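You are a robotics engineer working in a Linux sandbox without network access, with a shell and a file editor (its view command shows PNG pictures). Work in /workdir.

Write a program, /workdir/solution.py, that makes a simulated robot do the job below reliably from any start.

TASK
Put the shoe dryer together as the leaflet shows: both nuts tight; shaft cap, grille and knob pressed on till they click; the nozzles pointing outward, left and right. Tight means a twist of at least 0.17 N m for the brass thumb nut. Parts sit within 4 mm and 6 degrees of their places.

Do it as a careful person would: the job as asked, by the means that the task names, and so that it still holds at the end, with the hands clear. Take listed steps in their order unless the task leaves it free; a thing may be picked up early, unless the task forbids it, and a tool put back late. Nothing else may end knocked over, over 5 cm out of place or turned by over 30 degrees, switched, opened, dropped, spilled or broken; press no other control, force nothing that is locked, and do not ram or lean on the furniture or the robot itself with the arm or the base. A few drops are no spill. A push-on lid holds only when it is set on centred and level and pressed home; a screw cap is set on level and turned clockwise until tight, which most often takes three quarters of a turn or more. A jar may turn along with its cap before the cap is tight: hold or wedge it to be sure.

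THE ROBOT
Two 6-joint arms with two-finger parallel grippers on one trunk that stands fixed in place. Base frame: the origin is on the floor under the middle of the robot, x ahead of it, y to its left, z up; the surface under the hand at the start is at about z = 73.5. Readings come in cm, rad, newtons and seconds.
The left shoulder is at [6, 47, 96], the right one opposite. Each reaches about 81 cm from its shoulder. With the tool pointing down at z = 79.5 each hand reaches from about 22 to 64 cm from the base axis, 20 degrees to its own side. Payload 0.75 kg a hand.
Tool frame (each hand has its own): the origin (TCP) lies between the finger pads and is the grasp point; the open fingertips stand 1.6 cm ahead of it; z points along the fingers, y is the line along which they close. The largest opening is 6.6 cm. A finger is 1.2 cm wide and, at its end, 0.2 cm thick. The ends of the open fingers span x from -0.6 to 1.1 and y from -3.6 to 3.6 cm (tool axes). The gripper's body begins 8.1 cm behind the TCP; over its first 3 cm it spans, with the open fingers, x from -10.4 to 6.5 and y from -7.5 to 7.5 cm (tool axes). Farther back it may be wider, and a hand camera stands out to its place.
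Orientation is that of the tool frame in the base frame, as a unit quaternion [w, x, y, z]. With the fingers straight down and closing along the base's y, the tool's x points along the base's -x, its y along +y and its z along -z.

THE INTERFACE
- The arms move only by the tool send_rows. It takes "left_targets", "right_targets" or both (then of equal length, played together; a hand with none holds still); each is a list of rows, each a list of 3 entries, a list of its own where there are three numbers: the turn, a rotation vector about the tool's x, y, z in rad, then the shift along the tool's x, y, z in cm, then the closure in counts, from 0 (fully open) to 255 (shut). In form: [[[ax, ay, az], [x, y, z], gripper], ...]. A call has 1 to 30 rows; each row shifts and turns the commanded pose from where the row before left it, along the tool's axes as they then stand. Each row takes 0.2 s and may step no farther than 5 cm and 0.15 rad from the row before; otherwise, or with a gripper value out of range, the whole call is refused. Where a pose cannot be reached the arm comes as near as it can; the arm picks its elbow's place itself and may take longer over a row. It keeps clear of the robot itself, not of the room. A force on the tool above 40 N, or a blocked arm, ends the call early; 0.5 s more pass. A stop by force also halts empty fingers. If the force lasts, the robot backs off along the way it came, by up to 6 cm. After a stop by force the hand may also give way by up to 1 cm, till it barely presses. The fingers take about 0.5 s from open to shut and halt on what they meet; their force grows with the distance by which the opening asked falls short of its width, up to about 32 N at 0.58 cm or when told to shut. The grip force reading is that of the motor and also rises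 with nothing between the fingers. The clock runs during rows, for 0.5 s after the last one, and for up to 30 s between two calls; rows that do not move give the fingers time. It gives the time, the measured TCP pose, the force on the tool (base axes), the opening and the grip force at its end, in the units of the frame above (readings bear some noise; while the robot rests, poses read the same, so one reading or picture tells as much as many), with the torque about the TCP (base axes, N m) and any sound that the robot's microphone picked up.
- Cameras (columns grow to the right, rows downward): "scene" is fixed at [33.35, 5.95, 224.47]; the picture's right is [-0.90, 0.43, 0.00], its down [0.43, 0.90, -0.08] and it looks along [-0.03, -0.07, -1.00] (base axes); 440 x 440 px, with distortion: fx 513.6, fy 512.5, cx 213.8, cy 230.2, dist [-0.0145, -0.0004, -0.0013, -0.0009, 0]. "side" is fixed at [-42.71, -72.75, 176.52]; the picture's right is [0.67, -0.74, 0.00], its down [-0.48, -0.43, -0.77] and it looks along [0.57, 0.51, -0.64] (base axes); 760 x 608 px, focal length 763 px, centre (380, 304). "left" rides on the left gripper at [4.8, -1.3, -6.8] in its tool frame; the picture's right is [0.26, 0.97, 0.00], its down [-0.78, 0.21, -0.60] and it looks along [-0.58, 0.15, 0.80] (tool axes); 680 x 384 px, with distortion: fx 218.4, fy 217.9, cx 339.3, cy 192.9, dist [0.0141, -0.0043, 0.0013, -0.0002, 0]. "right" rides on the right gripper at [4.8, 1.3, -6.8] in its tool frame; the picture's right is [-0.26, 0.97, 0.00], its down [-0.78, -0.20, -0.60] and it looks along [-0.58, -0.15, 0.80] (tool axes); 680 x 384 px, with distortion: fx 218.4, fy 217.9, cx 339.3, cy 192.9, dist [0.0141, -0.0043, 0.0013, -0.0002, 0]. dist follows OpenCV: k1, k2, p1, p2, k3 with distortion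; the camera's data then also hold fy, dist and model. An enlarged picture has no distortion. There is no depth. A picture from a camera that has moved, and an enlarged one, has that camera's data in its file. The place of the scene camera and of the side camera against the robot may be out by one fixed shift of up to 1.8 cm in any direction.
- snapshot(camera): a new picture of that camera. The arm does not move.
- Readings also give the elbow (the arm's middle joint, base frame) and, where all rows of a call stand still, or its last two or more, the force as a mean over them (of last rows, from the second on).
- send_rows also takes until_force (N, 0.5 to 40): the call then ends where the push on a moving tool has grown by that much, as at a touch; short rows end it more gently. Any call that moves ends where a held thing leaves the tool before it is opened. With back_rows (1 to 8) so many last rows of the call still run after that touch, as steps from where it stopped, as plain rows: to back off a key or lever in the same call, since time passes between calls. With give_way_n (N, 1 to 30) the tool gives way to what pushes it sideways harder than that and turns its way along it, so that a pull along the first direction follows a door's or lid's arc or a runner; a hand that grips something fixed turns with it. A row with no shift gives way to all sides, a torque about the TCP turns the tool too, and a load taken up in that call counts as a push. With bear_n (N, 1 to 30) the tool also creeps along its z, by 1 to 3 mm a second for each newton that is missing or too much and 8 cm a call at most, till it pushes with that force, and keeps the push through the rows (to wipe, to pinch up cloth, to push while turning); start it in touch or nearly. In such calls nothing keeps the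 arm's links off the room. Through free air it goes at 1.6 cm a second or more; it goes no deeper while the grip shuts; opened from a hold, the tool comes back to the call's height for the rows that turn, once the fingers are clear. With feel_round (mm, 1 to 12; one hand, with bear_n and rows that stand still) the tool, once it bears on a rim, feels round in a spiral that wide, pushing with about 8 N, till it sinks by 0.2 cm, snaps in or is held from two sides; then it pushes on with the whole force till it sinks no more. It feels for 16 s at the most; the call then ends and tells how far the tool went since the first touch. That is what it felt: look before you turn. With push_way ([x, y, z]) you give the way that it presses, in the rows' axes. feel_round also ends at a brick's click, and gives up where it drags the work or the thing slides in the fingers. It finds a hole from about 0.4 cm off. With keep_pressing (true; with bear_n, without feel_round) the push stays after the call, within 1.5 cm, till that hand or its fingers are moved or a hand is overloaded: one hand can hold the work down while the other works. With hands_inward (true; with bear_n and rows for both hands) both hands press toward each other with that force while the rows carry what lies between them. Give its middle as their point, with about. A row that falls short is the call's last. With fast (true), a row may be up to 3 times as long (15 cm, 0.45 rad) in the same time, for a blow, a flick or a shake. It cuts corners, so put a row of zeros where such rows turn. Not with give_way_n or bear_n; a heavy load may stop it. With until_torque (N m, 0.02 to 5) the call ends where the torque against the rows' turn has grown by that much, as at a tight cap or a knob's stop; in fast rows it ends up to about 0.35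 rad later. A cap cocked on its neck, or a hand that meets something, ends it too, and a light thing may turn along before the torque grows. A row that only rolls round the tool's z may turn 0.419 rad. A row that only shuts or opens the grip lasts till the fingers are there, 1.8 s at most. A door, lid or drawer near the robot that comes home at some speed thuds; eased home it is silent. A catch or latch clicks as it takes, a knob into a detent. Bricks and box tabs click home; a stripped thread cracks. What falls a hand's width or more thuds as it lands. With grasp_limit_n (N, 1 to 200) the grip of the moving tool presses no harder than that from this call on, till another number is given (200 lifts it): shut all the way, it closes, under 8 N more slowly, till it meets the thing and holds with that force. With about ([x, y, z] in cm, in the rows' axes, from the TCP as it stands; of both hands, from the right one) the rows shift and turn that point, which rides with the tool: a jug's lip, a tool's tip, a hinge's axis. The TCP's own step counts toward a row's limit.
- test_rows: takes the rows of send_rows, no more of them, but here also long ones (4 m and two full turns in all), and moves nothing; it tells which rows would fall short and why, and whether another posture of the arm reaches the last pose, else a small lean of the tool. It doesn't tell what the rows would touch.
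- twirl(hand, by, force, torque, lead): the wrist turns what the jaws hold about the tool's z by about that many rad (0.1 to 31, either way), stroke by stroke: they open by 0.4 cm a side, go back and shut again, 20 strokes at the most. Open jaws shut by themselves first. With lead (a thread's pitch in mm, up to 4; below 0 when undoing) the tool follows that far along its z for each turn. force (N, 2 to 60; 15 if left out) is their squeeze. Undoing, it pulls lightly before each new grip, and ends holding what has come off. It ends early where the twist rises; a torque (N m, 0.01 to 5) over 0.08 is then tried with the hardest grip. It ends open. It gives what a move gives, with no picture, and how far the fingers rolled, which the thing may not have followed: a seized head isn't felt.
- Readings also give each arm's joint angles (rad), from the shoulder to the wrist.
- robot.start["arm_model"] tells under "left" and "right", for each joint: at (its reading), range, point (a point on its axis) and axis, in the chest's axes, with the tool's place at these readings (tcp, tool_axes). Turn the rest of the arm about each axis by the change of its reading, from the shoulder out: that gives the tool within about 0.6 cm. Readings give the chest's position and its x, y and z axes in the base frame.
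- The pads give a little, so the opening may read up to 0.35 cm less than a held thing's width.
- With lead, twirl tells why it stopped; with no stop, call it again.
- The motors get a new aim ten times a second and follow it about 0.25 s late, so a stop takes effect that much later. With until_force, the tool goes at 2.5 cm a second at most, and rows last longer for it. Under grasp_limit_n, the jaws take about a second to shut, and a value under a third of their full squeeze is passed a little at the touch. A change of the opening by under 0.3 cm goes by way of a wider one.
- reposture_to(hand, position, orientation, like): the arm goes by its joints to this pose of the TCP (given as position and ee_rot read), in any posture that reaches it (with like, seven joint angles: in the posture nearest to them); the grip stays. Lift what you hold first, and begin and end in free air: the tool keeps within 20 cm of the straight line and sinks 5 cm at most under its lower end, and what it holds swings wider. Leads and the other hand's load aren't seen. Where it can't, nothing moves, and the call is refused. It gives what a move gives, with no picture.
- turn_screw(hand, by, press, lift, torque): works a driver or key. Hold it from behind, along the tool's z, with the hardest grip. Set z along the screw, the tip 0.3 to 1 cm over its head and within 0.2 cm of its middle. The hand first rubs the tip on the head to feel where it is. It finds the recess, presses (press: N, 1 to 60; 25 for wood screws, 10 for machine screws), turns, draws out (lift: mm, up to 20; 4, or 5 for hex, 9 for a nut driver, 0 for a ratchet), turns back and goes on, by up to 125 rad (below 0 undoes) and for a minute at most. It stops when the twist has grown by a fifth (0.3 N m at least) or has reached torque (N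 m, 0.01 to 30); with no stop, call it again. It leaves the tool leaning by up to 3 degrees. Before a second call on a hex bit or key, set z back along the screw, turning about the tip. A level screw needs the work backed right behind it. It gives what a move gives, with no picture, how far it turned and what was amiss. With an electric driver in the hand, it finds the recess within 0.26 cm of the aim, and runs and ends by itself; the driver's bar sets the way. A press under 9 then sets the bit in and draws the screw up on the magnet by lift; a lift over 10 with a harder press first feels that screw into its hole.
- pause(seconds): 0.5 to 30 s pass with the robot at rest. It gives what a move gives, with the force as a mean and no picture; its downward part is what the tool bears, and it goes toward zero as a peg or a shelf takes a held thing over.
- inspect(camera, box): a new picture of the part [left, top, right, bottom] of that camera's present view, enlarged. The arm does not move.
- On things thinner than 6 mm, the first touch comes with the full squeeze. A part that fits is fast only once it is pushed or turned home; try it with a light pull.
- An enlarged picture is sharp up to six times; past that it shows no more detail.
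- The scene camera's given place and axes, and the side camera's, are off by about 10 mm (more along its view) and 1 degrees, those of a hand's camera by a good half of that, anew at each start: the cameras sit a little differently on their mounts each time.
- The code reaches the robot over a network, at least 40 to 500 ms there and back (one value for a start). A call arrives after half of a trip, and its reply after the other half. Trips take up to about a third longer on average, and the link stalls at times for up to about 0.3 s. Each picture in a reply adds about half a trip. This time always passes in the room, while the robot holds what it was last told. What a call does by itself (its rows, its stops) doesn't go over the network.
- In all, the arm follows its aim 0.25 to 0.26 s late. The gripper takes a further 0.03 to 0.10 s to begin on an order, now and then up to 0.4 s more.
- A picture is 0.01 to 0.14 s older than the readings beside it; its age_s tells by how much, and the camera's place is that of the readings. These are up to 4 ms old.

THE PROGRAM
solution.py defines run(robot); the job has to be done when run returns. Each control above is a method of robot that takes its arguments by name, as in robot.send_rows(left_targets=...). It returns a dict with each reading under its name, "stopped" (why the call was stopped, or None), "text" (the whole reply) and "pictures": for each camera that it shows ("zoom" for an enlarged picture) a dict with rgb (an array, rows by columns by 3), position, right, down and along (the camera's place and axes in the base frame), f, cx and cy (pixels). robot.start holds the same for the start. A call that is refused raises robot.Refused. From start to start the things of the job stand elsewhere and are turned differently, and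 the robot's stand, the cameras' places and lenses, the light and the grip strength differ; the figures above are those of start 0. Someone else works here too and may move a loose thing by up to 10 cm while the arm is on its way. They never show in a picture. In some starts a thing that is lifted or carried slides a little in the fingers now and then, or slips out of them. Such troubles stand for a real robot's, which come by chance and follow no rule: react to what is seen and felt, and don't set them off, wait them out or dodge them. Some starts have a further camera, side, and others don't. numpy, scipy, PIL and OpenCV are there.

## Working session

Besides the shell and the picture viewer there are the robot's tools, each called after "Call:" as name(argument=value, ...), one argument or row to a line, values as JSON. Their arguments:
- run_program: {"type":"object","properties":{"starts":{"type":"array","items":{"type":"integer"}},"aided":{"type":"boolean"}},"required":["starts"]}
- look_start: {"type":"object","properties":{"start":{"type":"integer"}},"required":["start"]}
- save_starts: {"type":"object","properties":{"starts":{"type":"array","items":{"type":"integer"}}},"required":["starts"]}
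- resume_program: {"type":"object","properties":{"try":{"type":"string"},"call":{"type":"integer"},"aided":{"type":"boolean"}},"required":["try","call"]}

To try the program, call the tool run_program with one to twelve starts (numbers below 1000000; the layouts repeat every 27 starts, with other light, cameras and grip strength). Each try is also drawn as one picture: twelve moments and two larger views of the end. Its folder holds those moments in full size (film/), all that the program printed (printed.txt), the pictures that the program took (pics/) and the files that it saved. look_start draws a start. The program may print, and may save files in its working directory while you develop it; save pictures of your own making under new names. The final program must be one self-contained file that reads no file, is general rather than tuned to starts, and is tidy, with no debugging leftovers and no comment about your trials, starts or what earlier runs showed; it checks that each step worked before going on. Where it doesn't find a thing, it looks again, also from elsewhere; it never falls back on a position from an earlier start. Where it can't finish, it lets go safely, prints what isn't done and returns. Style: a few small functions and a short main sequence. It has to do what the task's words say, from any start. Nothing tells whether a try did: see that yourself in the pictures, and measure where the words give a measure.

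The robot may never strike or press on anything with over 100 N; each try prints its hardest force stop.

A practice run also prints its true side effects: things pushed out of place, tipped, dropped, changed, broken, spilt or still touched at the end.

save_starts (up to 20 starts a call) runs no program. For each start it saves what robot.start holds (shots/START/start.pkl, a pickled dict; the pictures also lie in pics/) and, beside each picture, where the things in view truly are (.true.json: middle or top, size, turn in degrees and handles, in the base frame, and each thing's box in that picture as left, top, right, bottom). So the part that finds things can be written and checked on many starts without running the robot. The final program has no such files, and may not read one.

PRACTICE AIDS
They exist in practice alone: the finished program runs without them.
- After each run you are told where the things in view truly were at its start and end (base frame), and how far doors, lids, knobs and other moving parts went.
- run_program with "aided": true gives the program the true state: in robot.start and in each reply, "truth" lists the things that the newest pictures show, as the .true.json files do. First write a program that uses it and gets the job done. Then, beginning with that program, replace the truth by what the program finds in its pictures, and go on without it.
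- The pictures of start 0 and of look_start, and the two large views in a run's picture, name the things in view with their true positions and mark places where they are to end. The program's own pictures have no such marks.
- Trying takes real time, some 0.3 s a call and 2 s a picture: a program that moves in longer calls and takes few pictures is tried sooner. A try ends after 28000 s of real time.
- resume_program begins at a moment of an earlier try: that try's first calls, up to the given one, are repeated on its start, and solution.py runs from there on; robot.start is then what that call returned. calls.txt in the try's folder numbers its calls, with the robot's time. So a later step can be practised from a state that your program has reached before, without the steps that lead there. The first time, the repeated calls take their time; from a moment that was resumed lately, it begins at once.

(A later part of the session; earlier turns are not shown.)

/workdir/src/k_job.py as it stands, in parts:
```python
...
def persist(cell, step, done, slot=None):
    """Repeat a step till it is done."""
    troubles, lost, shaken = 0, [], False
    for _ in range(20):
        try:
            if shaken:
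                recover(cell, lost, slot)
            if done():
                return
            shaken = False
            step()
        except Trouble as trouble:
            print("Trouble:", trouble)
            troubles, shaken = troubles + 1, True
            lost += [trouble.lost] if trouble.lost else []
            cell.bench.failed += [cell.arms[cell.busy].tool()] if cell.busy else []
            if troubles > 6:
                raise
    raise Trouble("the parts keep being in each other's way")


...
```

Call:
run_program(
  starts=[81,84,86,87,91,93,96,98,99,156,158,159],
  aided=true,
)

```text
start 81: the program ran to its end; ended at 2589 s after 1963 calls; force stops 18, the hardest at 46 N; side effects: none; picture: runs/032_start81/film.png
truly, at the start (base frame, cm): dryer housing middle [41.8, -4.6, 77.5], turned -83.0 degrees; yellow fan wheel middle [27.2, -5.1, 74.6], turned -95.0 degrees; blue filter middle [26.5, 39.0, 76.5], turned -4.0 degrees; green charcoal pot middle [34.5, 23.5, 75.6], turned -85.0 degrees; blue filter middle [26.2, 34.6, 76.5], turned -4.0 degrees; green charcoal pot middle [26.1, 21.5, 75.6], turned 157.0 degrees; dryer lid middle [48.9, 26.8, 74.8], turned -86.0 degrees; long air tube middle [60.8, -31.9, 80.6], turned 93.0 degrees; orange nozzle middle [42.1, -23.0, 77.9], turned 180.0 degrees; long air tube middle [54.6, -23.8, 80.6], turned -57.0 degrees; orange nozzle middle [34.3, -25.0, 77.1], turned -85.0 degrees; short air tube middle [26.4, -28.9, 77.6], turned -129.0 degrees; orange nozzle middle [32.4, -44.1, 77.1], turned 130.0 degrees; short air tube middle [61.6, -14.4, 77.6], turned 8.0 degrees; orange nozzle middle [59.3, -48.9, 77.1], turned 171.0 degrees; red shaft cap middle [31.1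, 18.8, 74.2], turned 100.0 degrees
truly, at the end (base frame, cm): dryer housing middle [34.9, -4.1, 77.5], turned -82.0 degrees; yellow fan wheel middle [34.9, -4.2, 76.6], turned -98.0 degrees; blue filter middle [34.2, 0.0, 76.7], turned -172.0 degrees; green charcoal pot middle [36.0, -13.3, 76.4], turned -163.0 degrees; blue filter middle [35.5, -8.2, 76.7], turned 7.0 degrees; green charcoal pot middle [33.7, 5.0, 76.4], turned -99.0 degrees; dryer lid middle [34.8, -4.2, 81.0], turned -82.0 degrees; long air tube middle [37.5, 6.4, 87.2], turned 24.0 degrees; orange nozzle middle [36.3, 7.0, 95.7], turned 152.0 degrees; long air tube middle [40.2, -13.8, 87.2], turned -158.0 degrees; orange nozzle middle [34.3, -25.0, 77.1], turned -85.0 degrees; short air tube middle [29.5, 5.3, 84.2], turned 82.0 degrees; orange nozzle middle [29.3, 6.7, 89.7], turned 98.0 degrees; short air tube middle [32.3, -14.8, 84.2], turned -56.0 degrees; orange nozzle middle [41.0, -51.0, 77.1], turned -135.0 degrees; red shaft cap middle [34.9, -4.1, 78.5], turned -31.0 degrees

start 84: the program ran to its end; ended at 1953 s after 1346 calls; force stops 0; side effects: none; picture: runs/032_start84/film.png
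truly, at the start (base frame, cm): dryer housing middle [52.5, 1.6, 77.5], turned 120.0 degrees; yellow fan wheel middle [31.6, 9.8, 74.6], turned -140.0 degrees; blue filter middle [37.2, 45.6, 76.5], turned -26.0 degrees; green charcoal pot middle [30.0, 26.3, 75.6], turned -149.0 degrees; blue filter middle [35.3, 41.6, 76.5], turned -26.0 degrees; green charcoal pot middle [37.7, 22.4, 75.6], turned 60.0 degrees; dryer lid middle [54.0, 34.5, 74.8], turned -76.0 degrees; long air tube middle [35.2, -29.0, 80.6], turned -83.0 degrees; orange nozzle middle [49.3, -18.9, 77.9], turned -180.0 degrees; long air tube middle [36.2, -40.0, 80.6], turned 172.0 degrees; orange nozzle middle [40.7, -20.3, 77.1], turned 17.0 degrees; short air tube middle [41.7, -49.5, 77.6], turned 134.0 degrees; orange nozzle middle [49.1, -30.0, 77.9], turned -180.0 degrees; short air tube middle [53.3, -47.1, 77.6], turned 151.0 degrees; orange nozzle middle [67.2, -37.2, 77.1], turned -159.0 degrees; red shaft cap middle [35.9, -3.6, 74.2], turned 23.0 degrees
truly, at the end (base frame, cm): dryer housing middle [43.5, 5.9, 77.5], turned 115.0 degrees; yellow fan wheel middle [43.5, 5.9, 76.6], turned 69.0 degrees; blue filter middle [45.3, 2.0, 76.7], turned -155.0 degrees; green charcoal pot middle [39.7, 14.3, 76.4], turned 152.0 degrees; blue filter middle [41.7, 9.6, 76.7], turned 25.0 degrees; green charcoal pot middle [47.5, -2.4, 76.4], turned 157.0 degrees; dryer lid middle [43.6, 5.9, 81.0], turned 115.0 degrees; long air tube middle [44.3, -5.0, 87.2], turned 110.0 degrees; orange nozzle middle [44.9, -6.3, 95.7], turned -65.0 degrees; long air tube middle [35.7, 13.4, 87.2], turned 136.0 degrees; orange nozzle middle [35.1, 14.8, 95.7], turned 114.0 degrees; short air tube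 middle [51.6, -1.6, 84.2], turned 56.0 degrees; orange nozzle middle [52.1, -3.0, 89.7], turned -66.0 degrees; short air tube middle [42.9, 16.7, 84.2], turned 122.0 degrees; orange nozzle middle [42.3, 18.0, 89.7], turned 115.0 degrees; red shaft cap middle [43.5, 5.9, 78.5], turned -54.0 degrees

start 86: the program ran to its end; ended at 3281 s after 1847 calls; force stops 0; side effects: none; picture: runs/032_start86/film.png
truly, at the start (base frame, cm): dryer housing middle [46.2, -1.8, 77.5], turned -86.0 degrees; yellow fan wheel middle [30.8, 4.6, 74.6], turned 13.0 degrees; blue filter middle [30.6, 28.6, 76.5], turned 1.0 degrees; green charcoal pot middle [34.7, 42.9, 75.6], turned 114.0 degrees; blue filter middle [30.6, 24.2, 76.5], turned 1.0 degrees; green charcoal pot middle [38.6, 17.1, 75.6], turned -168.0 degrees; dryer lid middle [50.5, 30.4, 74.8], turned 91.0 degrees; long air tube middle [31.1, -37.7, 80.6], turned 84.0 degrees; orange nozzle middle [57.7, -19.7, 77.9], turned 171.0 degrees; long air tube middle [43.3, -50.9, 80.6], turned -164.0 degrees; orange nozzle middle [42.2, -34.4, 77.1], turned -102.0 degrees; short air tube middle [30.9, -16.1, 77.6], turned 161.0 degrees; orange nozzle middle [43.7, -42.7, 77.1], turned 31.0 degrees; short air tube middle [31.9, -27.0, 77.6], turned 26.0 degrees; orange nozzle middle [54.4, -40.4, 77.9], turned 171.0 degrees; red shaft cap middle [58.7, 5.3, 74.2], turned 151.0 degrees
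truly, at the end (base frame, cm): dryer housing middle [38.6, -0.6, 77.5], turned -94.0 degrees; yellow fan wheel middle [38.5, -0.6, 76.6], turned -22.0 degrees; blue filter middle [38.9, 3.5, 76.7], turned -4.0 degrees; green charcoal pot middle [37.9, -9.8, 76.4], turned -40.0 degrees; blue filter middle [38.3, -4.8, 76.7], turned -4.0 degrees; green charcoal pot middle [39.2, 8.6, 76.4], turned -3.0 degrees; dryer lid middle [38.7, -0.7, 81.0], turned -94.0 degrees; long air tube middle [41.9, -11.2, 87.2], turned -4.0 degrees; orange nozzle middle [41.6, -34.0, 77.1], turned 173.0 degrees; long air tube middle [43.4, 9.2, 87.2], turned 104.0 degrees; orange nozzle middle [49.2, 6.9, 75.0], turned -154.0 degrees; short air tube middle [35.4, 9.7, 84.2], turned 86.0 degrees; orange nozzle middle [59.0, 3.9, 75.0], turned 110.0 degrees; short air tube middle [34.0, -10.6, 84.2], turned 7.0 degrees; orange nozzle middle [52.6, -1.9, 75.0], turned -72.0 degrees; red shaft cap middle [38.6, -0.6, 78.5], turned 105.0 degrees

start 87: the program ran to its end; ended at 2004 s after 1250 calls; force stops 0; side effects: none; picture: runs/032_start87/film.png
truly, at the start (base frame, cm): dryer housing middle [44.0, 1.5, 77.5], turned -90.0 degrees; yellow fan wheel middle [26.2, 14.9, 74.6], turned 82.0 degrees; blue filter middle [30.2, 41.4, 76.5], turned -15.0 degrees; green charcoal pot middle [27.5, 2.4, 75.6], turned -58.0 degrees; blue filter middle [29.1, 37.2, 76.5], turned -15.0 degrees; green charcoal pot middle [34.1, 21.6, 75.6], turned -165.0 degrees; dryer lid middle [50.6, 34.9, 74.8], turned -92.0 degrees; long air tube middle [56.7, -17.8, 80.6], turned 94.0 degrees; orange nozzle middle [34.5, -16.5, 77.1], turned 162.0 degrees; long air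 tube middle [52.4, -25.9, 80.6], turned -149.0 degrees; orange nozzle middle [43.2, -23.3, 77.9], turned -52.0 degrees; short air tube middle [30.2, -6.9, 77.6], turned -105.0 degrees; orange nozzle middle [34.8, -40.2, 77.1], turned -100.0 degrees; short air tube middle [56.2, 1.0, 77.6], turned 105.0 degrees; orange nozzle middle [56.3, -42.9, 77.1], turned 152.0 degrees; red shaft cap middle [56.4, 17.6, 74.2], turned -141.0 degrees
truly, at the end (base frame, cm): dryer housing middle [31.8, 1.2, 77.5], turned -93.0 degrees; yellow fan wheel middle [31.8, 1.1, 76.6], turned 72.0 degrees; blue filter middle [32.0, 5.3, 76.7], turned 177.0 degrees; green charcoal pot middle [31.4, -7.9, 76.4], turned 65.0 degrees; blue filter middle [31.5, -3.0, 76.7], turned 177.0 degrees; green charcoal pot middle [32.1, 10.4, 76.4], turned -159.0 degrees; dryer lid middle [31.8, 1.1, 81.0], turned -93.0 degrees; long air tube middle [35.3, -9.2, 87.2], turned 2.0 degrees; orange nozzle middle [27.3, -10.2, 89.7], turned -92.0 degrees; long air tube middle [36.3, 11.1, 87.2], turned 154.0 degrees; orange nozzle middle [28.4, 12.9, 89.7], turned 85.0 degrees; short air tube middle [28.3, 11.5, 84.2], turned 127.0 degrees; orange nozzle middle [36.3, 12.5, 95.7], turned 88.0 degrees; short air tube middle [27.3, -8.9, 84.2], turned 114.0 degrees; orange nozzle middle [35.2, -10.6, 95.7], turned -93.0 degrees; red shaft cap middle [31.8, 1.2, 78.5], turned -167.0 degrees

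start 91: the program ran to its end; ended at 2950 s after 1613 calls; force stops 0; side effects: none; picture: runs/032_start91/film.png
truly, at the start (base frame, cm): dryer housing middle [48.9, 2.6, 77.5], turned -87.0 degrees; yellow fan wheel middle [30.4, 14.5, 74.6], turned -157.0 degrees; blue filter middle [33.3, 40.2, 76.5], turned -6.0 degrees; green charcoal pot middle [33.9, -6.8, 75.6], turned -158.0 degrees; blue filter middle [32.9, 35.8, 76.5], turned -6.0 degrees; green charcoal pot middle [29.2, 5.9, 75.6], turned 163.0 degrees; dryer lid middle [49.8, 36.5, 74.8], turned -86.0 degrees; long air tube middle [60.8, -19.3, 80.6], turned 125.0 degrees; orange nozzle middle [40.1, -19.2, 77.1], turned 95.0 degrees; long air tube middle [61.3, -0.1, 80.6], turned 122.0 degrees; orange nozzle middle [53.2, -21.6, 77.1], turned 105.0 degrees; short air tube middle [40.6, -42.7, 77.6], turned 3.0 degrees; orange nozzle middle [63.0, -29.3, 77.1], turned 110.0 degrees; short air tube middle [72.7, -16.0, 77.6], turned -167.0 degrees; orange nozzle middle [60.8, -38.3, 77.1], turned -92.0 degrees; red shaft cap middle [29.5, -14.1, 74.2], turned 6.0 degrees
truly, at the end (base frame, cm): dryer housing middle [40.5, 7.1, 77.5], turned -78.0 degrees; yellow fan wheel middle [40.6, 7.1, 76.6], turned -3.0 degrees; blue filter middle [39.8, 11.2, 76.7], turned -168.0 degrees; green charcoal pot middle [42.4, -2.0, 76.4], turned 124.0 degrees; blue filter middle [41.4, 2.9, 76.7], turned 12.0 degrees; green charcoal pot middle [38.7, 16.1, 76.4], turned 17.0 degrees; dryer lid middle [40.5, 7.1, 81.0], turned -78.0 degrees; long air tube middle [46.4, -2.1, 87.2], turned 77.0 degrees; orange nozzle middle [42.1, 19.1, 95.7], turned 103.0 degrees; long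 air tube middle [42.4, 17.8, 87.2], turned 43.0 degrees; orange nozzle middle [34.3, 17.6, 89.7], turned 102.0 degrees; short air tube middle [34.6, 16.2, 84.2], turned -33.0 degrees; orange nozzle middle [39.1, -5.1, 89.7], turned -75.0 degrees; short air tube middle [38.7, -3.7, 84.2], turned 156.0 degrees; orange nozzle middle [46.6, -3.5, 95.7], turned -80.0 degrees; red shaft cap middle [40.5, 7.1, 78.5], turned -71.0 degrees

start 93: the program ran to its end; ended at 2279 s after 1410 calls; force stops 0; side effects: none; picture: runs/032_start93/film.png
truly, at the start (base frame, cm): dryer housing middle [45.4, 2.3, 77.5], turned -92.0 degrees; yellow fan wheel middle [61.9, 3.9, 74.6], turned 175.0 degrees; blue filter middle [38.6, 45.3, 76.5], turned -3.0 degrees; green charcoal pot middle [32.9, 22.3, 75.6], turned -85.0 degrees; blue filter middle [38.4, 40.9, 76.5], turned -3.0 degrees; green charcoal pot middle [36.9, 31.8, 75.6], turned 78.0 degrees; dryer lid middle [52.9, 34.5, 74.8], turned -98.0 degrees; long air tube middle [71.6, -22.4, 80.6], turned -58.0 degrees; orange nozzle middle [48.5, -19.2, 77.9], turned 0.0 degrees; long air tube middle [36.8, -25.1, 80.6], turned -33.0 degrees; orange nozzle middle [49.1, -25.5, 77.9], turned -174.0 degrees; short air tube middle [37.3, -32.5, 77.6], turned -177.0 degrees; orange nozzle middle [36.6, -39.7, 77.1], turned -87.0 degrees; short air tube middle [61.4, -20.0, 77.6], turned 100.0 degrees; orange nozzle middle [63.7, -42.6, 77.1], turned 58.0 degrees; red shaft cap middle [28.7, -3.4, 74.2], turned 144.0 degrees
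truly, at the end (base frame, cm): dryer housing middle [42.2, 3.9, 77.5], turned -96.0 degrees; yellow fan wheel middle [42.2, 3.8, 76.6], turned -172.0 degrees; blue filter middle [42.6, 8.1, 76.7], turned -6.0 degrees; green charcoal pot middle [43.1, 13.0, 76.4], turned 82.0 degrees; blue filter middle [41.9, -0.3, 76.7], turned -6.0 degrees; green charcoal pot middle [41.2, -5.3, 76.4], turned 126.0 degrees; dryer lid middle [42.3, 4.0, 81.0], turned -96.0 degrees; long air tube middle [45.2, -6.6, 87.2], turned -124.0 degrees; orange nozzle middle [37.1, -7.1, 89.7], turned -96.0 degrees; long air tube middle [47.3, 13.7, 87.2], turned -111.0 degrees; orange nozzle middle [45.1, -8.0, 95.7], turned -97.0 degrees; short air tube middle [37.3, -5.7, 84.2], turned 92.0 degrees; orange nozzle middle [39.5, 15.9, 89.7], turned 85.0 degrees; short air tube middle [39.4, 14.5, 84.2], turned 67.0 degrees; orange nozzle middle [47.6, 15.1, 95.7], turned 82.0 degrees; red shaft cap middle [42.2, 3.9, 78.5], turned 70.0 degrees

start 96: the program ran to its end; ended at 1863 s after 1282 calls; force stops 0; side effects: none; picture: runs/032_start96/film.png
truly, at the start (base frame, cm): dryer housing middle [50.1, -2.4, 77.5], turned 98.0 degrees; yellow fan wheel middle [34.8, 7.6, 74.6], turned 28.0 degrees; blue filter middle [27.4, 37.8, 76.5], turned 10.0 degrees; green charcoal pot middle [31.1, -6.2, 75.6], turned 133.0 degrees; blue filter middle [28.2, 33.4, 76.5], turned 10.0 degrees; green charcoal pot middle [26.2, 10.9, 75.6], turned -128.0 degrees; dryer lid middle [47.8, 28.0, 74.8], turned 95.0 degrees; long air tube middle [26.1, -43.3, 80.6], turned 133.0 degrees; orange nozzle middle [38.7, -24.0, 77.1], turned 1.0 degrees; long air tube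 middle [29.0, -15.1, 80.6], turned -36.0 degrees; orange nozzle middle [50.8, -32.3, 77.1], turned 152.0 degrees; short air tube middle [70.5, -21.2, 77.6], turned 66.0 degrees; orange nozzle middle [70.9, -30.0, 77.1], turned 6.0 degrees; short air tube middle [55.0, -23.8, 77.6], turned -100.0 degrees; orange nozzle middle [49.7, -45.9, 77.1], turned -93.0 degrees; red shaft cap middle [25.2, 0.0, 74.2], turned -103.0 degrees
truly, at the end (base frame, cm): dryer housing middle [35.2, -6.7, 77.5], turned 98.0 degrees; yellow fan wheel middle [35.2, -6.7, 76.6], turned -158.0 degrees; blue filter middle [34.6, -2.5, 76.7], turned 8.0 degrees; green charcoal pot middle [33.9, 2.4, 76.4], turned 57.0 degrees; blue filter middle [35.8, -10.8, 76.7], turned -172.0 degrees; green charcoal pot middle [36.4, -15.8, 76.4], turned 41.0 degrees; dryer lid middle [35.3, -6.7, 81.0], turned 99.0 degrees; long air tube middle [32.9, -17.4, 87.2], turned -129.0 degrees; orange nozzle middle [33.1, -18.7, 95.7], turned -80.0 degrees; long air tube middle [29.8, 2.8, 87.2], turned -88.0 degrees; orange nozzle middle [37.6, 5.3, 89.7], turned 97.0 degrees; short air tube middle [40.8, -16.1, 84.2], turned 165.0 degrees; orange nozzle middle [41.0, -17.5, 89.7], turned -81.0 degrees; short air tube middle [37.8, 3.9, 84.2], turned 178.0 degrees; orange nozzle middle [29.6, 4.2, 95.7], turned 98.0 degrees; red shaft cap middle [35.2, -6.7, 78.5], turned 27.0 degrees

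start 98: the program ran to its end; ended at 2965 s after 1826 calls; force stops 0; side effects: none; picture: runs/032_start98/film.png
truly, at the start (base frame, cm): dryer housing middle [44.0, 6.5, 77.5], turned -90.0 degrees; yellow fan wheel middle [25.9, 25.1, 74.6], turned -13.0 degrees; blue filter middle [29.4, 45.2, 76.5], turned -3.0 degrees; green charcoal pot middle [27.8, 33.5, 75.6], turned -158.0 degrees; blue filter middle [29.2, 40.8, 76.5], turned -3.0 degrees; green charcoal pot middle [23.0, 11.9, 75.6], turned -157.0 degrees; dryer lid middle [46.1, 39.6, 74.8], turned -101.0 degrees; long air tube middle [65.0, -13.2, 80.6], turned -33.0 degrees; orange nozzle middle [45.8, -15.0, 77.9], turned 85.0 degrees; long air tube middle [69.1, -34.2, 80.6], turned 107.0 degrees; orange nozzle middle [28.6, -10.0, 77.1], turned 28.0 degrees; short air tube middle [60.9, -28.8, 77.6], turned 7.0 degrees; orange nozzle middle [30.0, -19.2, 77.1], turned -170.0 degrees; short air tube middle [30.1, 3.5, 77.6], turned -114.0 degrees; orange nozzle middle [40.9, -38.6, 77.1], turned -14.0 degrees; red shaft cap middle [31.5, 21.2, 74.2], turned -156.0 degrees
truly, at the end (base frame, cm): dryer housing middle [31.6, 2.2, 77.5], turned -93.0 degrees; yellow fan wheel middle [31.6, 2.2, 76.6], turned -49.0 degrees; blue filter middle [31.8, 6.4, 76.7], turned -3.0 degrees; green charcoal pot middle [32.1, 11.4, 76.4], turned 176.0 degrees; blue filter middle [31.3, -2.0, 76.7], turned 176.0 degrees; green charcoal pot middle [31.0, -7.0, 76.4], turned 56.0 degrees; dryer lid middle [31.5, 2.2, 81.0], turned -93.0 degrees; long air tube middle [35.0, -8.2, 87.2], turned -84.0 degrees; orange nozzle middle [36.3, 13.4, 95.7], turned 85.0 degrees; long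 air tube middle [36.1, 12.1, 87.2], turned -155.0 degrees; orange nozzle middle [28.2, 13.9, 89.7], turned 84.0 degrees; short air tube middle [28.1, 12.6, 84.2], turned 77.0 degrees; orange nozzle middle [35.0, -9.7, 95.7], turned -93.0 degrees; short air tube middle [27.0, -7.8, 84.2], turned 149.0 degrees; orange nozzle middle [26.9, -9.2, 89.7], turned -93.0 degrees; red shaft cap middle [31.6, 2.2, 78.5], turned 125.0 degrees

start 99: the program ran to its end; ended at 2500 s after 1347 calls; force stops 0; side effects: none; picture: runs/032_start99/film.png
truly, at the start (base frame, cm): dryer housing middle [53.8, 0.9, 77.5], turned 93.0 degrees; yellow fan wheel middle [29.6, 15.0, 74.6], turned 130.0 degrees; blue filter middle [36.4, 37.8, 76.5], turned -27.0 degrees; green charcoal pot middle [37.2, 3.8, 75.6], turned 16.0 degrees; blue filter middle [34.4, 33.8, 76.5], turned -27.0 degrees; green charcoal pot middle [35.9, -11.9, 75.6], turned 84.0 degrees; dryer lid middle [50.4, 31.9, 74.8], turned -82.0 degrees; long air tube middle [43.9, -45.0, 80.6], turned 70.0 degrees; orange nozzle middle [47.1, -18.0, 77.9], turned 180.0 degrees; long air tube middle [32.9, -22.6, 80.6], turned -110.0 degrees; orange nozzle middle [42.6, -25.8, 77.1], turned 59.0 degrees; short air tube middle [69.0, -34.7, 77.6], turned -78.0 degrees; orange nozzle middle [48.1, -33.9, 77.9], turned 20.0 degrees; short air tube middle [73.8, -21.8, 77.6], turned -120.0 degrees; orange nozzle middle [54.0, -47.5, 77.1], turned 156.0 degrees; red shaft cap middle [33.6, -2.1, 74.2], turned 144.0 degrees
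truly, at the end (base frame, cm): dryer housing middle [48.8, 0.0, 77.5], turned -177.0 degrees; yellow fan wheel middle [48.8, -0.1, 76.6], turned -15.0 degrees; blue filter middle [53.0, 0.1, 76.7], turned 92.0 degrees; green charcoal pot middle [39.6, -0.6, 76.4], turned -160.0 degrees; blue filter middle [44.6, -0.3, 76.7], turned 93.0 degrees; green charcoal pot middle [58.0, 0.3, 76.4], turned 72.0 degrees; dryer lid middle [48.8, -0.1, 81.0], turned -177.0 degrees; long air tube middle [43.9, -45.0, 80.6], turned 70.0 degrees; orange nozzle middle [49.3, -18.8, 77.9], turned 175.0 degrees; long air tube middle [32.9, -22.6, 80.6], turned -110.0 degrees; orange nozzle middle [42.6, -25.8, 77.1], turned 59.0 degrees; short air tube middle [69.0, -34.7, 77.6], turned -78.0 degrees; orange nozzle middle [48.7, -34.6, 77.9], turned 15.0 degrees; short air tube middle [73.8, -21.8, 77.6], turned -120.0 degrees; orange nozzle middle [54.0, -47.5, 77.1], turned 156.0 degrees; red shaft cap middle [48.8, 0.0, 78.5], turned -16.0 degrees

start 156: the program ran to its end; ended at 1801 s after 1250 calls; force stops 0; side effects: none; picture: runs/032_start156/film.png
truly, at the start (base frame, cm): dryer housing middle [53.9, -2.5, 77.5], turned -89.0 degrees; yellow fan wheel middle [39.3, 9.8, 74.6], turned 88.0 degrees; blue filter middle [37.2, 39.4, 76.5], turned 3.0 degrees; green charcoal pot middle [38.2, 16.5, 75.6], turned 12.0 degrees; blue filter middle [37.4, 35.0, 76.5], turned 3.0 degrees; green charcoal pot middle [30.0, 27.6, 75.6], turned 106.0 degrees; dryer lid middle [51.3, 28.2, 74.8], turned -91.0 degrees; long air tube middle [31.9, -40.4, 80.6], turned 12.0 degrees; orange nozzle middle [55.7, -27.7, 77.1], turned 86.0 degrees;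 long air tube middle [51.6, -52.7, 80.6], turned 143.0 degrees; orange nozzle middle [46.6, -28.8, 77.9], turned 178.0 degrees; short air tube middle [70.5, -24.7, 77.6], turned 139.0 degrees; orange nozzle middle [56.3, -44.8, 77.1], turned -2.0 degrees; short air tube middle [70.8, -45.6, 77.6], turned -21.0 degrees; orange nozzle middle [34.4, -51.1, 77.1], turned -67.0 degrees; red shaft cap middle [33.9, -12.5, 74.2], turned -47.0 degrees
truly, at the end (base frame, cm): dryer housing middle [39.8, -3.4, 77.5], turned -92.0 degrees; yellow fan wheel middle [39.7, -3.4, 76.6], turned -61.0 degrees; blue filter middle [40.0, 0.8, 76.7], turned 178.0 degrees; green charcoal pot middle [40.1, 5.7, 76.4], turned -158.0 degrees; blue filter middle [39.7, -7.6, 76.7], turned -2.0 degrees; green charcoal pot middle [39.5, -12.6, 76.4], turned 145.0 degrees; dryer lid middle [39.9, -3.5, 81.0], turned -92.0 degrees; long air tube middle [44.2, 6.6, 87.2], turned -57.0 degrees; orange nozzle middle [43.6, -15.2, 95.7], turned -92.0 degrees; long air tube middle [43.6, -13.8, 87.2], turned 50.0 degrees; orange nozzle middle [35.4, -14.9, 89.7], turned -93.0 degrees; short air tube middle [35.5, -13.5, 84.2], turned 71.0 degrees; orange nozzle middle [44.3, 8.1, 95.7], turned 88.0 degrees; short air tube middle [36.2, 6.9, 84.2], turned 7.0 degrees; orange nozzle middle [36.3, 8.3, 89.7], turned 88.0 degrees; red shaft cap middle [39.8, -3.4, 78.5], turned 47.0 degrees

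start 158: the program ran to its end; ended at 2106 s after 1081 calls; force stops 0; side effects: none; picture: runs/032_start158/film.png
truly, at the start (base frame, cm): dryer housing middle [44.0, 6.5, 77.5], turned -90.0 degrees; yellow fan wheel middle [28.3, 4.6, 74.6], turned -145.0 degrees; blue filter middle [32.9, 35.9, 76.5], turned 25.0 degrees; green charcoal pot middle [36.0, 47.2, 75.6], turned -17.0 degrees; blue filter middle [34.7, 31.9, 76.5], turned 25.0 degrees; green charcoal pot middle [31.5, -3.4, 75.6], turned -172.0 degrees; dryer lid middle [51.8, 36.9, 74.8], turned -100.0 degrees; long air tube middle [52.5, -30.1, 80.6], turned 96.0 degrees; orange nozzle middle [40.1, -12.3, 77.1], turned 32.0 degrees; long air tube middle [29.3, -19.8, 80.6], turned -40.0 degrees; orange nozzle middle [42.1, -20.0, 77.9], turned 180.0 degrees; short air tube middle [61.2, -41.4, 77.6], turned -35.0 degrees; orange nozzle middle [28.6, -30.0, 77.1], turned 95.0 degrees; short air tube middle [61.2, -6.4, 77.6], turned -176.0 degrees; orange nozzle middle [33.6, -38.7, 77.1], turned 45.0 degrees; red shaft cap middle [24.3, -5.6, 74.2], turned -17.0 degrees
truly, at the end (base frame, cm): dryer housing middle [38.9, 5.9, 77.5], turned -92.0 degrees; yellow fan wheel middle [39.0, 5.9, 76.6], turned -168.0 degrees; blue filter middle [39.1, 10.1, 76.7], turned -2.0 degrees; green charcoal pot middle [39.2, 15.0, 76.4], turned -106.0 degrees; blue filter middle [38.9, 1.7, 76.7], turned -2.0 degrees; green charcoal pot middle [38.7, -3.3, 76.4], turned 96.0 degrees; dryer lid middle [39.0, 5.9, 81.0], turned -93.0 degrees; long air tube middle [42.6, -4.5, 87.2], turned -30.0 degrees; orange nozzle middle [35.4, 17.6, 89.7], turned 87.0 degrees;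 long air tube middle [43.4, 15.9, 87.2], turned -90.0 degrees; orange nozzle middle [43.6, 17.3, 95.7], turned 85.0 degrees; short air tube middle [35.4, 16.2, 84.2], turned -44.0 degrees; orange nozzle middle [34.5, -5.4, 89.7], turned -93.0 degrees; short air tube middle [34.5, -4.1, 84.2], turned 118.0 degrees; orange nozzle middle [42.5, -5.8, 95.7], turned -94.0 degrees; red shaft cap middle [38.9, 5.9, 78.4], turned -85.0 degrees

start 159: the program ran to its end; ended at 2115 s after 1389 calls; force stops 0; side effects: none; picture: runs/032_start159/film.png
truly, at the start (base frame, cm): dryer housing middle [48.7, -7.0, 77.5], turned -90.0 degrees; yellow fan wheel middle [32.4, 3.8, 74.6], turned 105.0 degrees; blue filter middle [31.2, 28.6, 76.5], turned 30.0 degrees; green charcoal pot middle [34.9, -5.3, 75.6], turned -168.0 degrees; blue filter middle [33.4, 24.8, 76.5], turned 30.0 degrees; green charcoal pot middle [43.0, 36.1, 75.6], turned -49.0 degrees; dryer lid middle [57.3, 25.3, 74.8], turned -81.0 degrees; long air tube middle [38.0, -27.9, 80.6], turned -95.0 degrees; orange nozzle middle [63.4, -19.6, 77.1], turned 75.0 degrees; long air tube middle [32.6, -38.3, 80.6], turned -43.0 degrees; orange nozzle middle [47.5, -32.1, 77.9], turned 171.0 degrees; short air tube middle [35.6, -21.6, 77.6], turned -145.0 degrees; orange nozzle middle [46.4, -39.0, 77.9], turned 171.0 degrees; short air tube middle [76.9, -36.3, 77.6], turned 62.0 degrees; orange nozzle middle [53.9, -56.6, 77.1], turned 30.0 degrees; red shaft cap middle [43.1, 13.9, 74.2], turned -64.0 degrees
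truly, at the end (base frame, cm): dryer housing middle [35.0, -3.5, 77.5], turned -92.0 degrees; yellow fan wheel middle [35.1, -3.5, 76.6], turned -111.0 degrees; blue filter middle [35.3, 0.7, 76.7], turned -2.0 degrees; green charcoal pot middle [34.7, -12.8, 76.4], turned 100.0 degrees; blue filter middle [35.0, -7.7, 76.7], turned 178.0 degrees; green charcoal pot middle [35.4, 5.7, 76.4], turned -141.0 degrees; dryer lid middle [35.1, -3.4, 81.0], turned -92.0 degrees; long air tube middle [38.8, -13.7, 87.2], turned 173.0 degrees; orange nozzle middle [38.7, -15.1, 95.7], turned -93.0 degrees; long air tube middle [39.5, 6.6, 87.2], turned -117.0 degrees; orange nozzle middle [30.8, -14.9, 89.7], turned -93.0 degrees; short air tube middle [31.5, 6.9, 84.2], turned -34.0 degrees; orange nozzle middle [39.5, 8.0, 95.7], turned 88.0 degrees; short air tube middle [30.8, -13.5, 84.2], turned -23.0 degrees; orange nozzle middle [31.7, 8.2, 89.7], turned 87.0 degrees; red shaft cap middle [35.0, -3.5, 78.5], turned -36.0 degrees
```

```bash
cd /workdir
for d in runs/032_start*; do echo "== $d"; grep "^Trouble\|^Stopped\|Not done\|put together\|Error" $d/log.txt | sed 's/Trouble: //' | cut -c1-110 | uniq -c | sed 's/^ *//' | tr '\n' ';'; echo; done
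```

```text
== runs/032_start156
1 the long tube is not on its spigot;1 The shoe dryer is put together.;
== runs/032_start158
1 The shoe dryer is put together.;
== runs/032_start159
1 the nut has swung round in the fingers;1 the nut did not stay where it was put;1 the nozzle is not where it was;1 the nozzle has swung round in the fingers;1 the nozzle did not stay where it was put;1 The shoe dryer is put together.;
== runs/032_start81
1 the nozzle is not where it was;1 the nozzle does not sit right;3 the nozzle is not where it was;2 the nozzle does not go in;1 Stopped: the nozzle does not go in;1 Not done: nozzle, nozzle, nozzle;
== runs/032_start84
1 the nut has swung round in the fingers;1 the nut did not stay where it was put;1 the fingers do not get round the short tube;1 The shoe dryer is put together.;
== runs/032_start86
1 the grille is not where it was;1 the nozzle does not go in;3 the nozzle is not to be seen in its place;1 the long tube is not on its spigot;3 the long tube is not where it was;1 no long tube is to be seen;5 the long tube is not where it was;7 there is no way to get at the part;1 Stopped: there is no way to get at the part;1 Not done: long tube, nozzle, nozzle, nozzle, nozzle;
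== runs/032_start87
1 the short tube does not sit right;1 The shoe dryer is put together.;
== runs/032_start91
1 the nut is not tight yet;1 the nut is not in the fingers;1 the nozzle does not sit right;3 the nozzle is not where it was;1 The shoe dryer is put together.;
== runs/032_start93
1 the pot is not where it was;1 the nut is not tight yet;1 The shoe dryer is put together.;
== runs/032_start96
1 the filter does not sit right;1 the knob is not where it was;1 The shoe dryer is put together.;
== runs/032_start98
3 the grille does not go in;1 the fingers do not get round the nozzle;1 The shoe dryer is put together.;
== runs/032_start99
1 the filter does not sit right;1 the nut is not tight yet;1 the nut is not on its stud;5 the right hand's camera does not find the housing;1 Stopped: the right hand's camera does not find the housing;1 Not done: nut, nut, grille, knob, long tube, long tube, short tube, short tube, nozzle, nozzle, nozzle, nozzle;
```

```bash
cd /workdir && awk '/^TIGHTEN/{f=1} f' runs/032_start99/log.txt | tr '\n' '~' | sed 's/~     \[o/ [o/g' | tr '~' '\n' | grep -v "AUDIT\|found" | cut -c1-150 | head -120
```

```text
TIGHTEN left 6.1 3.9000000000000012 [ 0.07 -0.08 -0.99]
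  travel left [43.6   2.85 86.93] risk 0.2 5
  track nut 0.66 144 [ 0.13 -0.15  0.22] [ 0.03 -0.01 -0.01] [o140] c567
  track nut 0.64 144 [-0.02 -0.05  0.12] [ 0.04 -0.11 -0.02] [o141] c569
   ease 1.86 left 0.09 [ 1.  -1.3  1.8] None
  at pick [ 0.04 -0.02  0.08]
   stroke 3.8 twist 0.03 idle 0.01 [2.4 1.1 2.2] 2.33 None
  track nut 0.58 144 [ 0.01  0.16 -0.5 ] [-0.01 -0.1  -0.07] [o142] c580
   nut [ 0.12 -0.03 -0.1 ] tool [-0.44 -0.23 -0.44  0.31  1.41  0.23]
   ease 0.64 left 0.4 [ 4.7 -6.7 -1.7] None
   ease 0.4 left 0.04 [ 4.9 -6.5  0.1] None
   stroke 7.6 twist 0.04 idle 0.03 [ 0.1 -0.9 -1. ] 2.36 None
  track nut 0.54 143 [0.02 0.01 0.15] [-0.16  0.05 -0.3 ] [o143] c589
   nut [ 0.14 -0.02  0.11] tool [-0.02  0.02  0.41 -0.27  0.05  0.86]
   ease 0.41 left 0.23 [-3.3  4.6  0.5] None
   ease 0.23 left 0.17 [ 2.4 -3.6 -1.1] None
   stroke 11.4 twist 0.01 idle -0.01 [ 0.1  0.1 -6.5] 2.36 None
  track nut 0.56 143 [-0.04  0.14 -0.29] [0.07 0.07 0.07] [o144] c597
   nut [ 0.09  0.12 -0.13] tool [ 0.06 -0.3   0.49 -0.43  0.18  0.34]
   ease 0.57 left 0.26 [ 4.1 -5.6 -0.3] None
   ease 0.26 left 0.26 [ 4.3 -5.6 -0.8] None
   ease 0.26 left 0.23 [-0.4 -0.3 -2.4] None
   ease 0.23 left 0.1 [-1.3  2.   0.9] None
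   stroke 15.2 twist 0.04 idle 0.02 [ 1.1 -1.   3. ] 2.36 None
  track nut 0.54 143 [-0.   -0.01  0.01] [-0.05  0.18 -0.07] [o145] c607
   nut [ 0.09  0.11 -0.06] tool [ 0.01  0.05 -0.29  0.55  0.2   0.56]
   stroke 19.0 twist 0.05 idle 0.01 [ 1.6 -2.3  5.3] 2.34 None
  track nut 0.52 144 [-0.01 -0.11  0.09] [-0.22 -0.06  0.26] [o146] c613
   nut [0.08 0.01 0.09] tool [-0.07  0.07 -0.4   0.64  0.41 -0.1 ]
   ease 0.41 left 0.26 [-0.8  1.3  0. ] stopped in row 1 (left hand): the force 
   stroke 22.8 twist -0.01 idle 0.02 [-0.7  0.3  0.7] 2.08 None
  track nut 0.55 143 [ 0.06 -0.07  0.12] [ 0.03 -0.05  0.16] [o147] c621
   nut [ 0.14 -0.06  0.27] tool [-0.13  0.11  1.23  1.1   0.95  0.34]
   ease 1.24 left 0.17 [ 1.9 -2.6  0. ] None
   stroke 26.1 twist -0.01 idle -0.0 [ 1.1 -0.9  0.1] 2.35 stopped in row 27 (left hand): the torque grew by the amount asked; th
    wrench 0.998 twist -0.0 idle -0.0 [-3.2  3.6 -0.1] 2.3
    wrench 1.085 twist 0.08 idle -0.0 [-4.   3.2  3.6] 2.3
    wrench 1.179 twist 0.08 idle -0.0 [-4.2  3.   1.6] 2.3
    wrench 1.28 twist 0.09 idle -0.0 [-4.   3.7  4.3] 2.3
    wrench 1.386 twist 0.06 idle -0.0 [-5.2  4.7  1.7] 2.3
    wrench 1.48 twist 0.13 idle -0.0 [-2.  -0.4  7.1] 2.3
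    wrench 1.584 twist 0.06 idle -0.0 [-5.3  5.6 -0.5] 2.3
    wrench 1.686 twist 0.09 idle -0.0 [-3.5  3.6  6.1] 2.3
    wrench 1.784 twist 0.14 idle -0.0 [-0.4 -0.2  8.3] 2.3
    wrench 1.88 twist 0.13 idle -0.0 [-1.1  1.   7.2] 2.29
    wrench 1.981 twist 0.14 idle -0.0 [-5.1  5.2  4.8] 2.29
    wrench 2.084 twist 0.13 idle -0.0 [-5.6  6.   3.9] 2.29
    wrench 2.181 twist 0.14 idle -0.0 [-4.7  5.6  3.6] 2.29
    wrench 2.282 twist 0.11 idle -0.0 [-5.9  7.2  2.9] 2.32
  track nut 0.57 143 [ 0.01  0.2  -0.39] [ 0.01 -0.15  0.33] [o148] c644
   nut [ 0.15  0.14 -0.06] tool [ 0.03  0.06 -0.3   0.21  0.55  1.27]
   stroke 29.9 twist 0.0 idle 0.0 [1.1 0.4 1. ] 2.44 None
  track nut 0.57 143 [-0.01 -0.05 -0.03] [ 0.    0.2  -0.39] [o149] c650
   nut [ 0.13  0.09 -0.03] tool [-0.09 -0.01 -0.48  0.22  0.85  0.77]
   ease 0.49 left 0.45 [ 2.5 -2.2 -1.5] None
   ease 0.45 left 0.17 [ 4.9 -5.9 -1.1] None
   stroke 33.7 twist 0.01 idle -0.03 [ 4.2 -2.9 -3.1] 2.35 None
  track nut 0.63 144 [-0.02 -0.06  0.11] [-0.18 -0.05  0.12] [o150] c658
   nut [0.12 0.03 0.14] tool [-0.07 -0.03  0.62 -0.18 -0.22  0.47]
   ease 0.63 left 0.32 [-3.8  5.1  0.5] None
   ease 0.32 left 0.24 [ 0.3 -0.8 -2.3] None
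   ease 0.24 left 0.27 [ 4.6 -5.7  0. ] None
   ease 0.27 left 0.13 [-3.9  4.4  0.2] None
   stroke 37.5 twist 0.04 idle 0.03 [ 1.5 -1.3  4.4] 2.39 None
  track nut 0.63 144 [ 0.03 -0.01 -0.17] [-0.09 -0.04  0.1 ] [o151] c669
   nut [0.15 0.01 0.03] tool [-0.27  0.03 -0.4   0.3   1.24  0.33]
   ease 0.47 left 0.08 [-1.   1.4 -0.9] stopped in row 1 (left hand): the force 
   stroke 41.3 twist -0.02 idle 0.01 [-0.7  0.2  0.5] 1.93 None
  track nut 0.61 143 [-0.03  0.06  0.02] [-0.09  0.07 -0.35] [o152] c676
   nut [0.12 0.07 0.08] tool [-0.    0.09  1.25  1.32  1.06  0.97]
   ease 1.27 left 0.48 [ 2.7 -2.5  0.7] None
   ease 0.48 left 0.49 [ 2.9 -4.6  4. ] None
   ease 0.49 left 0.38 [-2.2  2.2 -0.9] None
   ease 0.38 left 0.11 [-1.8  2.  -1.5] None
   stroke 44.6 twist 0.05 idle -0.01 [-2.1  1.2  1.4] 2.39 stopped in row 27 (left hand): the torque grew by the amount asked; th
    wrench 0.996 twist 0.03 idle -0.01 [-2.7  2.8  0.3] 2.39
    wrench 1.078 twist 0.21 idle -0.01 [-3.5  4.   0. ] 2.41
    wrench 1.125 twist 0.21 idle -0.01 [ 2.2 -1.6  4.1] 2.45
    wrench 1.185 twist 0.17 idle -0.01 [-1.4  3.1 -1. ] 2.44
    wrench 1.228 twist 0.15 idle -0.01 [ 1.3 -2.6  4.8] 2.44
    wrench 1.289 twist 0.13 idle -0.01 [-2.6  3.1  0.7] 2.44
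    wrench 1.387 twist 0.08 idle -0.01 [ 1.2 -2.4  5.8] 2.46
    wrench 1.489 twist 0.01 idle -0.01 [-0.5  0.6  3.9] 2.43
    wrench 1.586 twist 0.12 idle -0.01 [ 1.1 -3.   5.3] 2.37
    wrench 1.674 twist 0.27 idle -0.01 [ 2.7 -2.1  4.5] 2.38
    wrench 1.722 twist 0.26 idle -0.01 [ 2.  -3.8  3.2] 2.41
    wrench 1.78 twist 0.25 idle -0.01 [-1.5  0.4  0.1] 2.45
    wrench 1.828 twist 0.23 idle -0.01 [-1.5  2.   1.5] 2.44
    wrench 1.88 twist 0.16 idle -0.01 [0.3 0.5 0.5] 2.47
  track nut 0.63 143 [ 0.   -0.04 -0.02] [-0.17 -0.09  0.48] [o153] c702
   nut [0.12 0.03 0.05] tool [-0.15  0.17 -0.03  0.05  0.71  1.26]
   stroke 44.8 twist -0.07 idle 0.04 [-1.5  2.  -0.3] 2.36 stopped in row 3 (left hand): the torque grew by the amount asked; the
    wrench -2.118 twist -0.06 idle 0.04 [-3.1  2.2 -0.3] 2.33
    wrench -2.049 twist 0.27 idle 0.04 [ 0.4 -2.1  1.1] 2.39
    wrench -1.999 twist 0.27 idle 0.04 [-0.8 -0.3 -0.2] 2.42
    wrench -1.951 twist 0.28 idle 0.04 [-1.1 -2.3 -0.1] 2.39
  track nut 0.62 143 [ 0.07 -0.04  0.01] [-0.11  0.01 -0.21] [o154] c712
   nut [ 0.19 -0.01  0.07] tool [-0.18  0.1  -0.03  0.12  0.49  1.67]
   stroke 45.1 twist -0.04 idle 0.05 [-3.   1.3  0.4] 2.36 stopped in row 3 (left hand): the torque grew by the amount asked; the
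    wrench -2.09 twist -0.06 idle 0.05 [-1.3  1.1  0. ] 2.36
    wrench -2.019 twist 0.28 idle 0.05 [ 0.3 -1.9  0.4] 2.4
    wrench -1.974 twist 0.24 idle 0.05 [-0.1 -0.9 -0.1] 2.38
    wrench -1.916 twist 0.27 idle 0.05 [ 1.3 -3.2 -0.1] 2.46
    wrench -1.87 twist 0.22 idle 0.05 [ 0.  -4.3  0. ] 2.47
    wrench -1.821 twist 0.19 idle 0.05 [-0.1 -3.8  0. ] 2.47
    wrench -1.765 twist 0.13 idle 0.05 [-4.6  0.8  0.1] 2.42
    wrench -1.661 twist 0.09 idle 0.05 [-3.4 -1.2  4.5] 2.34
    wrench -1.561 twist 0.13 idle 0.05 [-1.8 -4.4  3.1] 2.31
    wrench -1.472 twist 0.24 idle 0.05 [-7.2  2.3 -0.5] 2.2
    wrench -1.414 twist 0.13 idle 0.05 [-7.7  2.1  6.4] 2.1
    wrench -1.309 twist 0.12 idle 0.05 [-9.8  4.4  3.5] 1.96
    wrench -1.212 twist 0.03 idle 0.05 [-9.5  3.   1.2] 1.87
    wrench -1.102 twist 0.06 idle 0.05 [-11.    7.4  -0.4] 1.69
  track nut 0.66 115 [0.47 0.3  0.04] [-0.07  0.15 -1.12] [o155] c733
   nut [0.66 0.29 0.1 ] tool [-1.18 -1.22  0.29 -0.7  -0.32 -0.35]
   ease 1.71 left 1.69 [-0.4 -0.4 -1.3] stopped in row 3 (left hand): the force 
   stroke 45.4 twist -0.06 idle 0.02 [-3.   2.7 -0.6] 2.37 stopped in row 3 (left hand): the torque grew by the amount asked; the
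    wrench -2.064 twist -0.03 idle 0.02 [-2.1  2.   0.5] 2.36
    wrench -1.994 twist 0.23 idle 0.02 [-0.2 -3.3  0.6] 2.37
    wrench -1.942 twist 0.19 idle 0.02 [ 0.2 -2.3  3.1] 2.38
```

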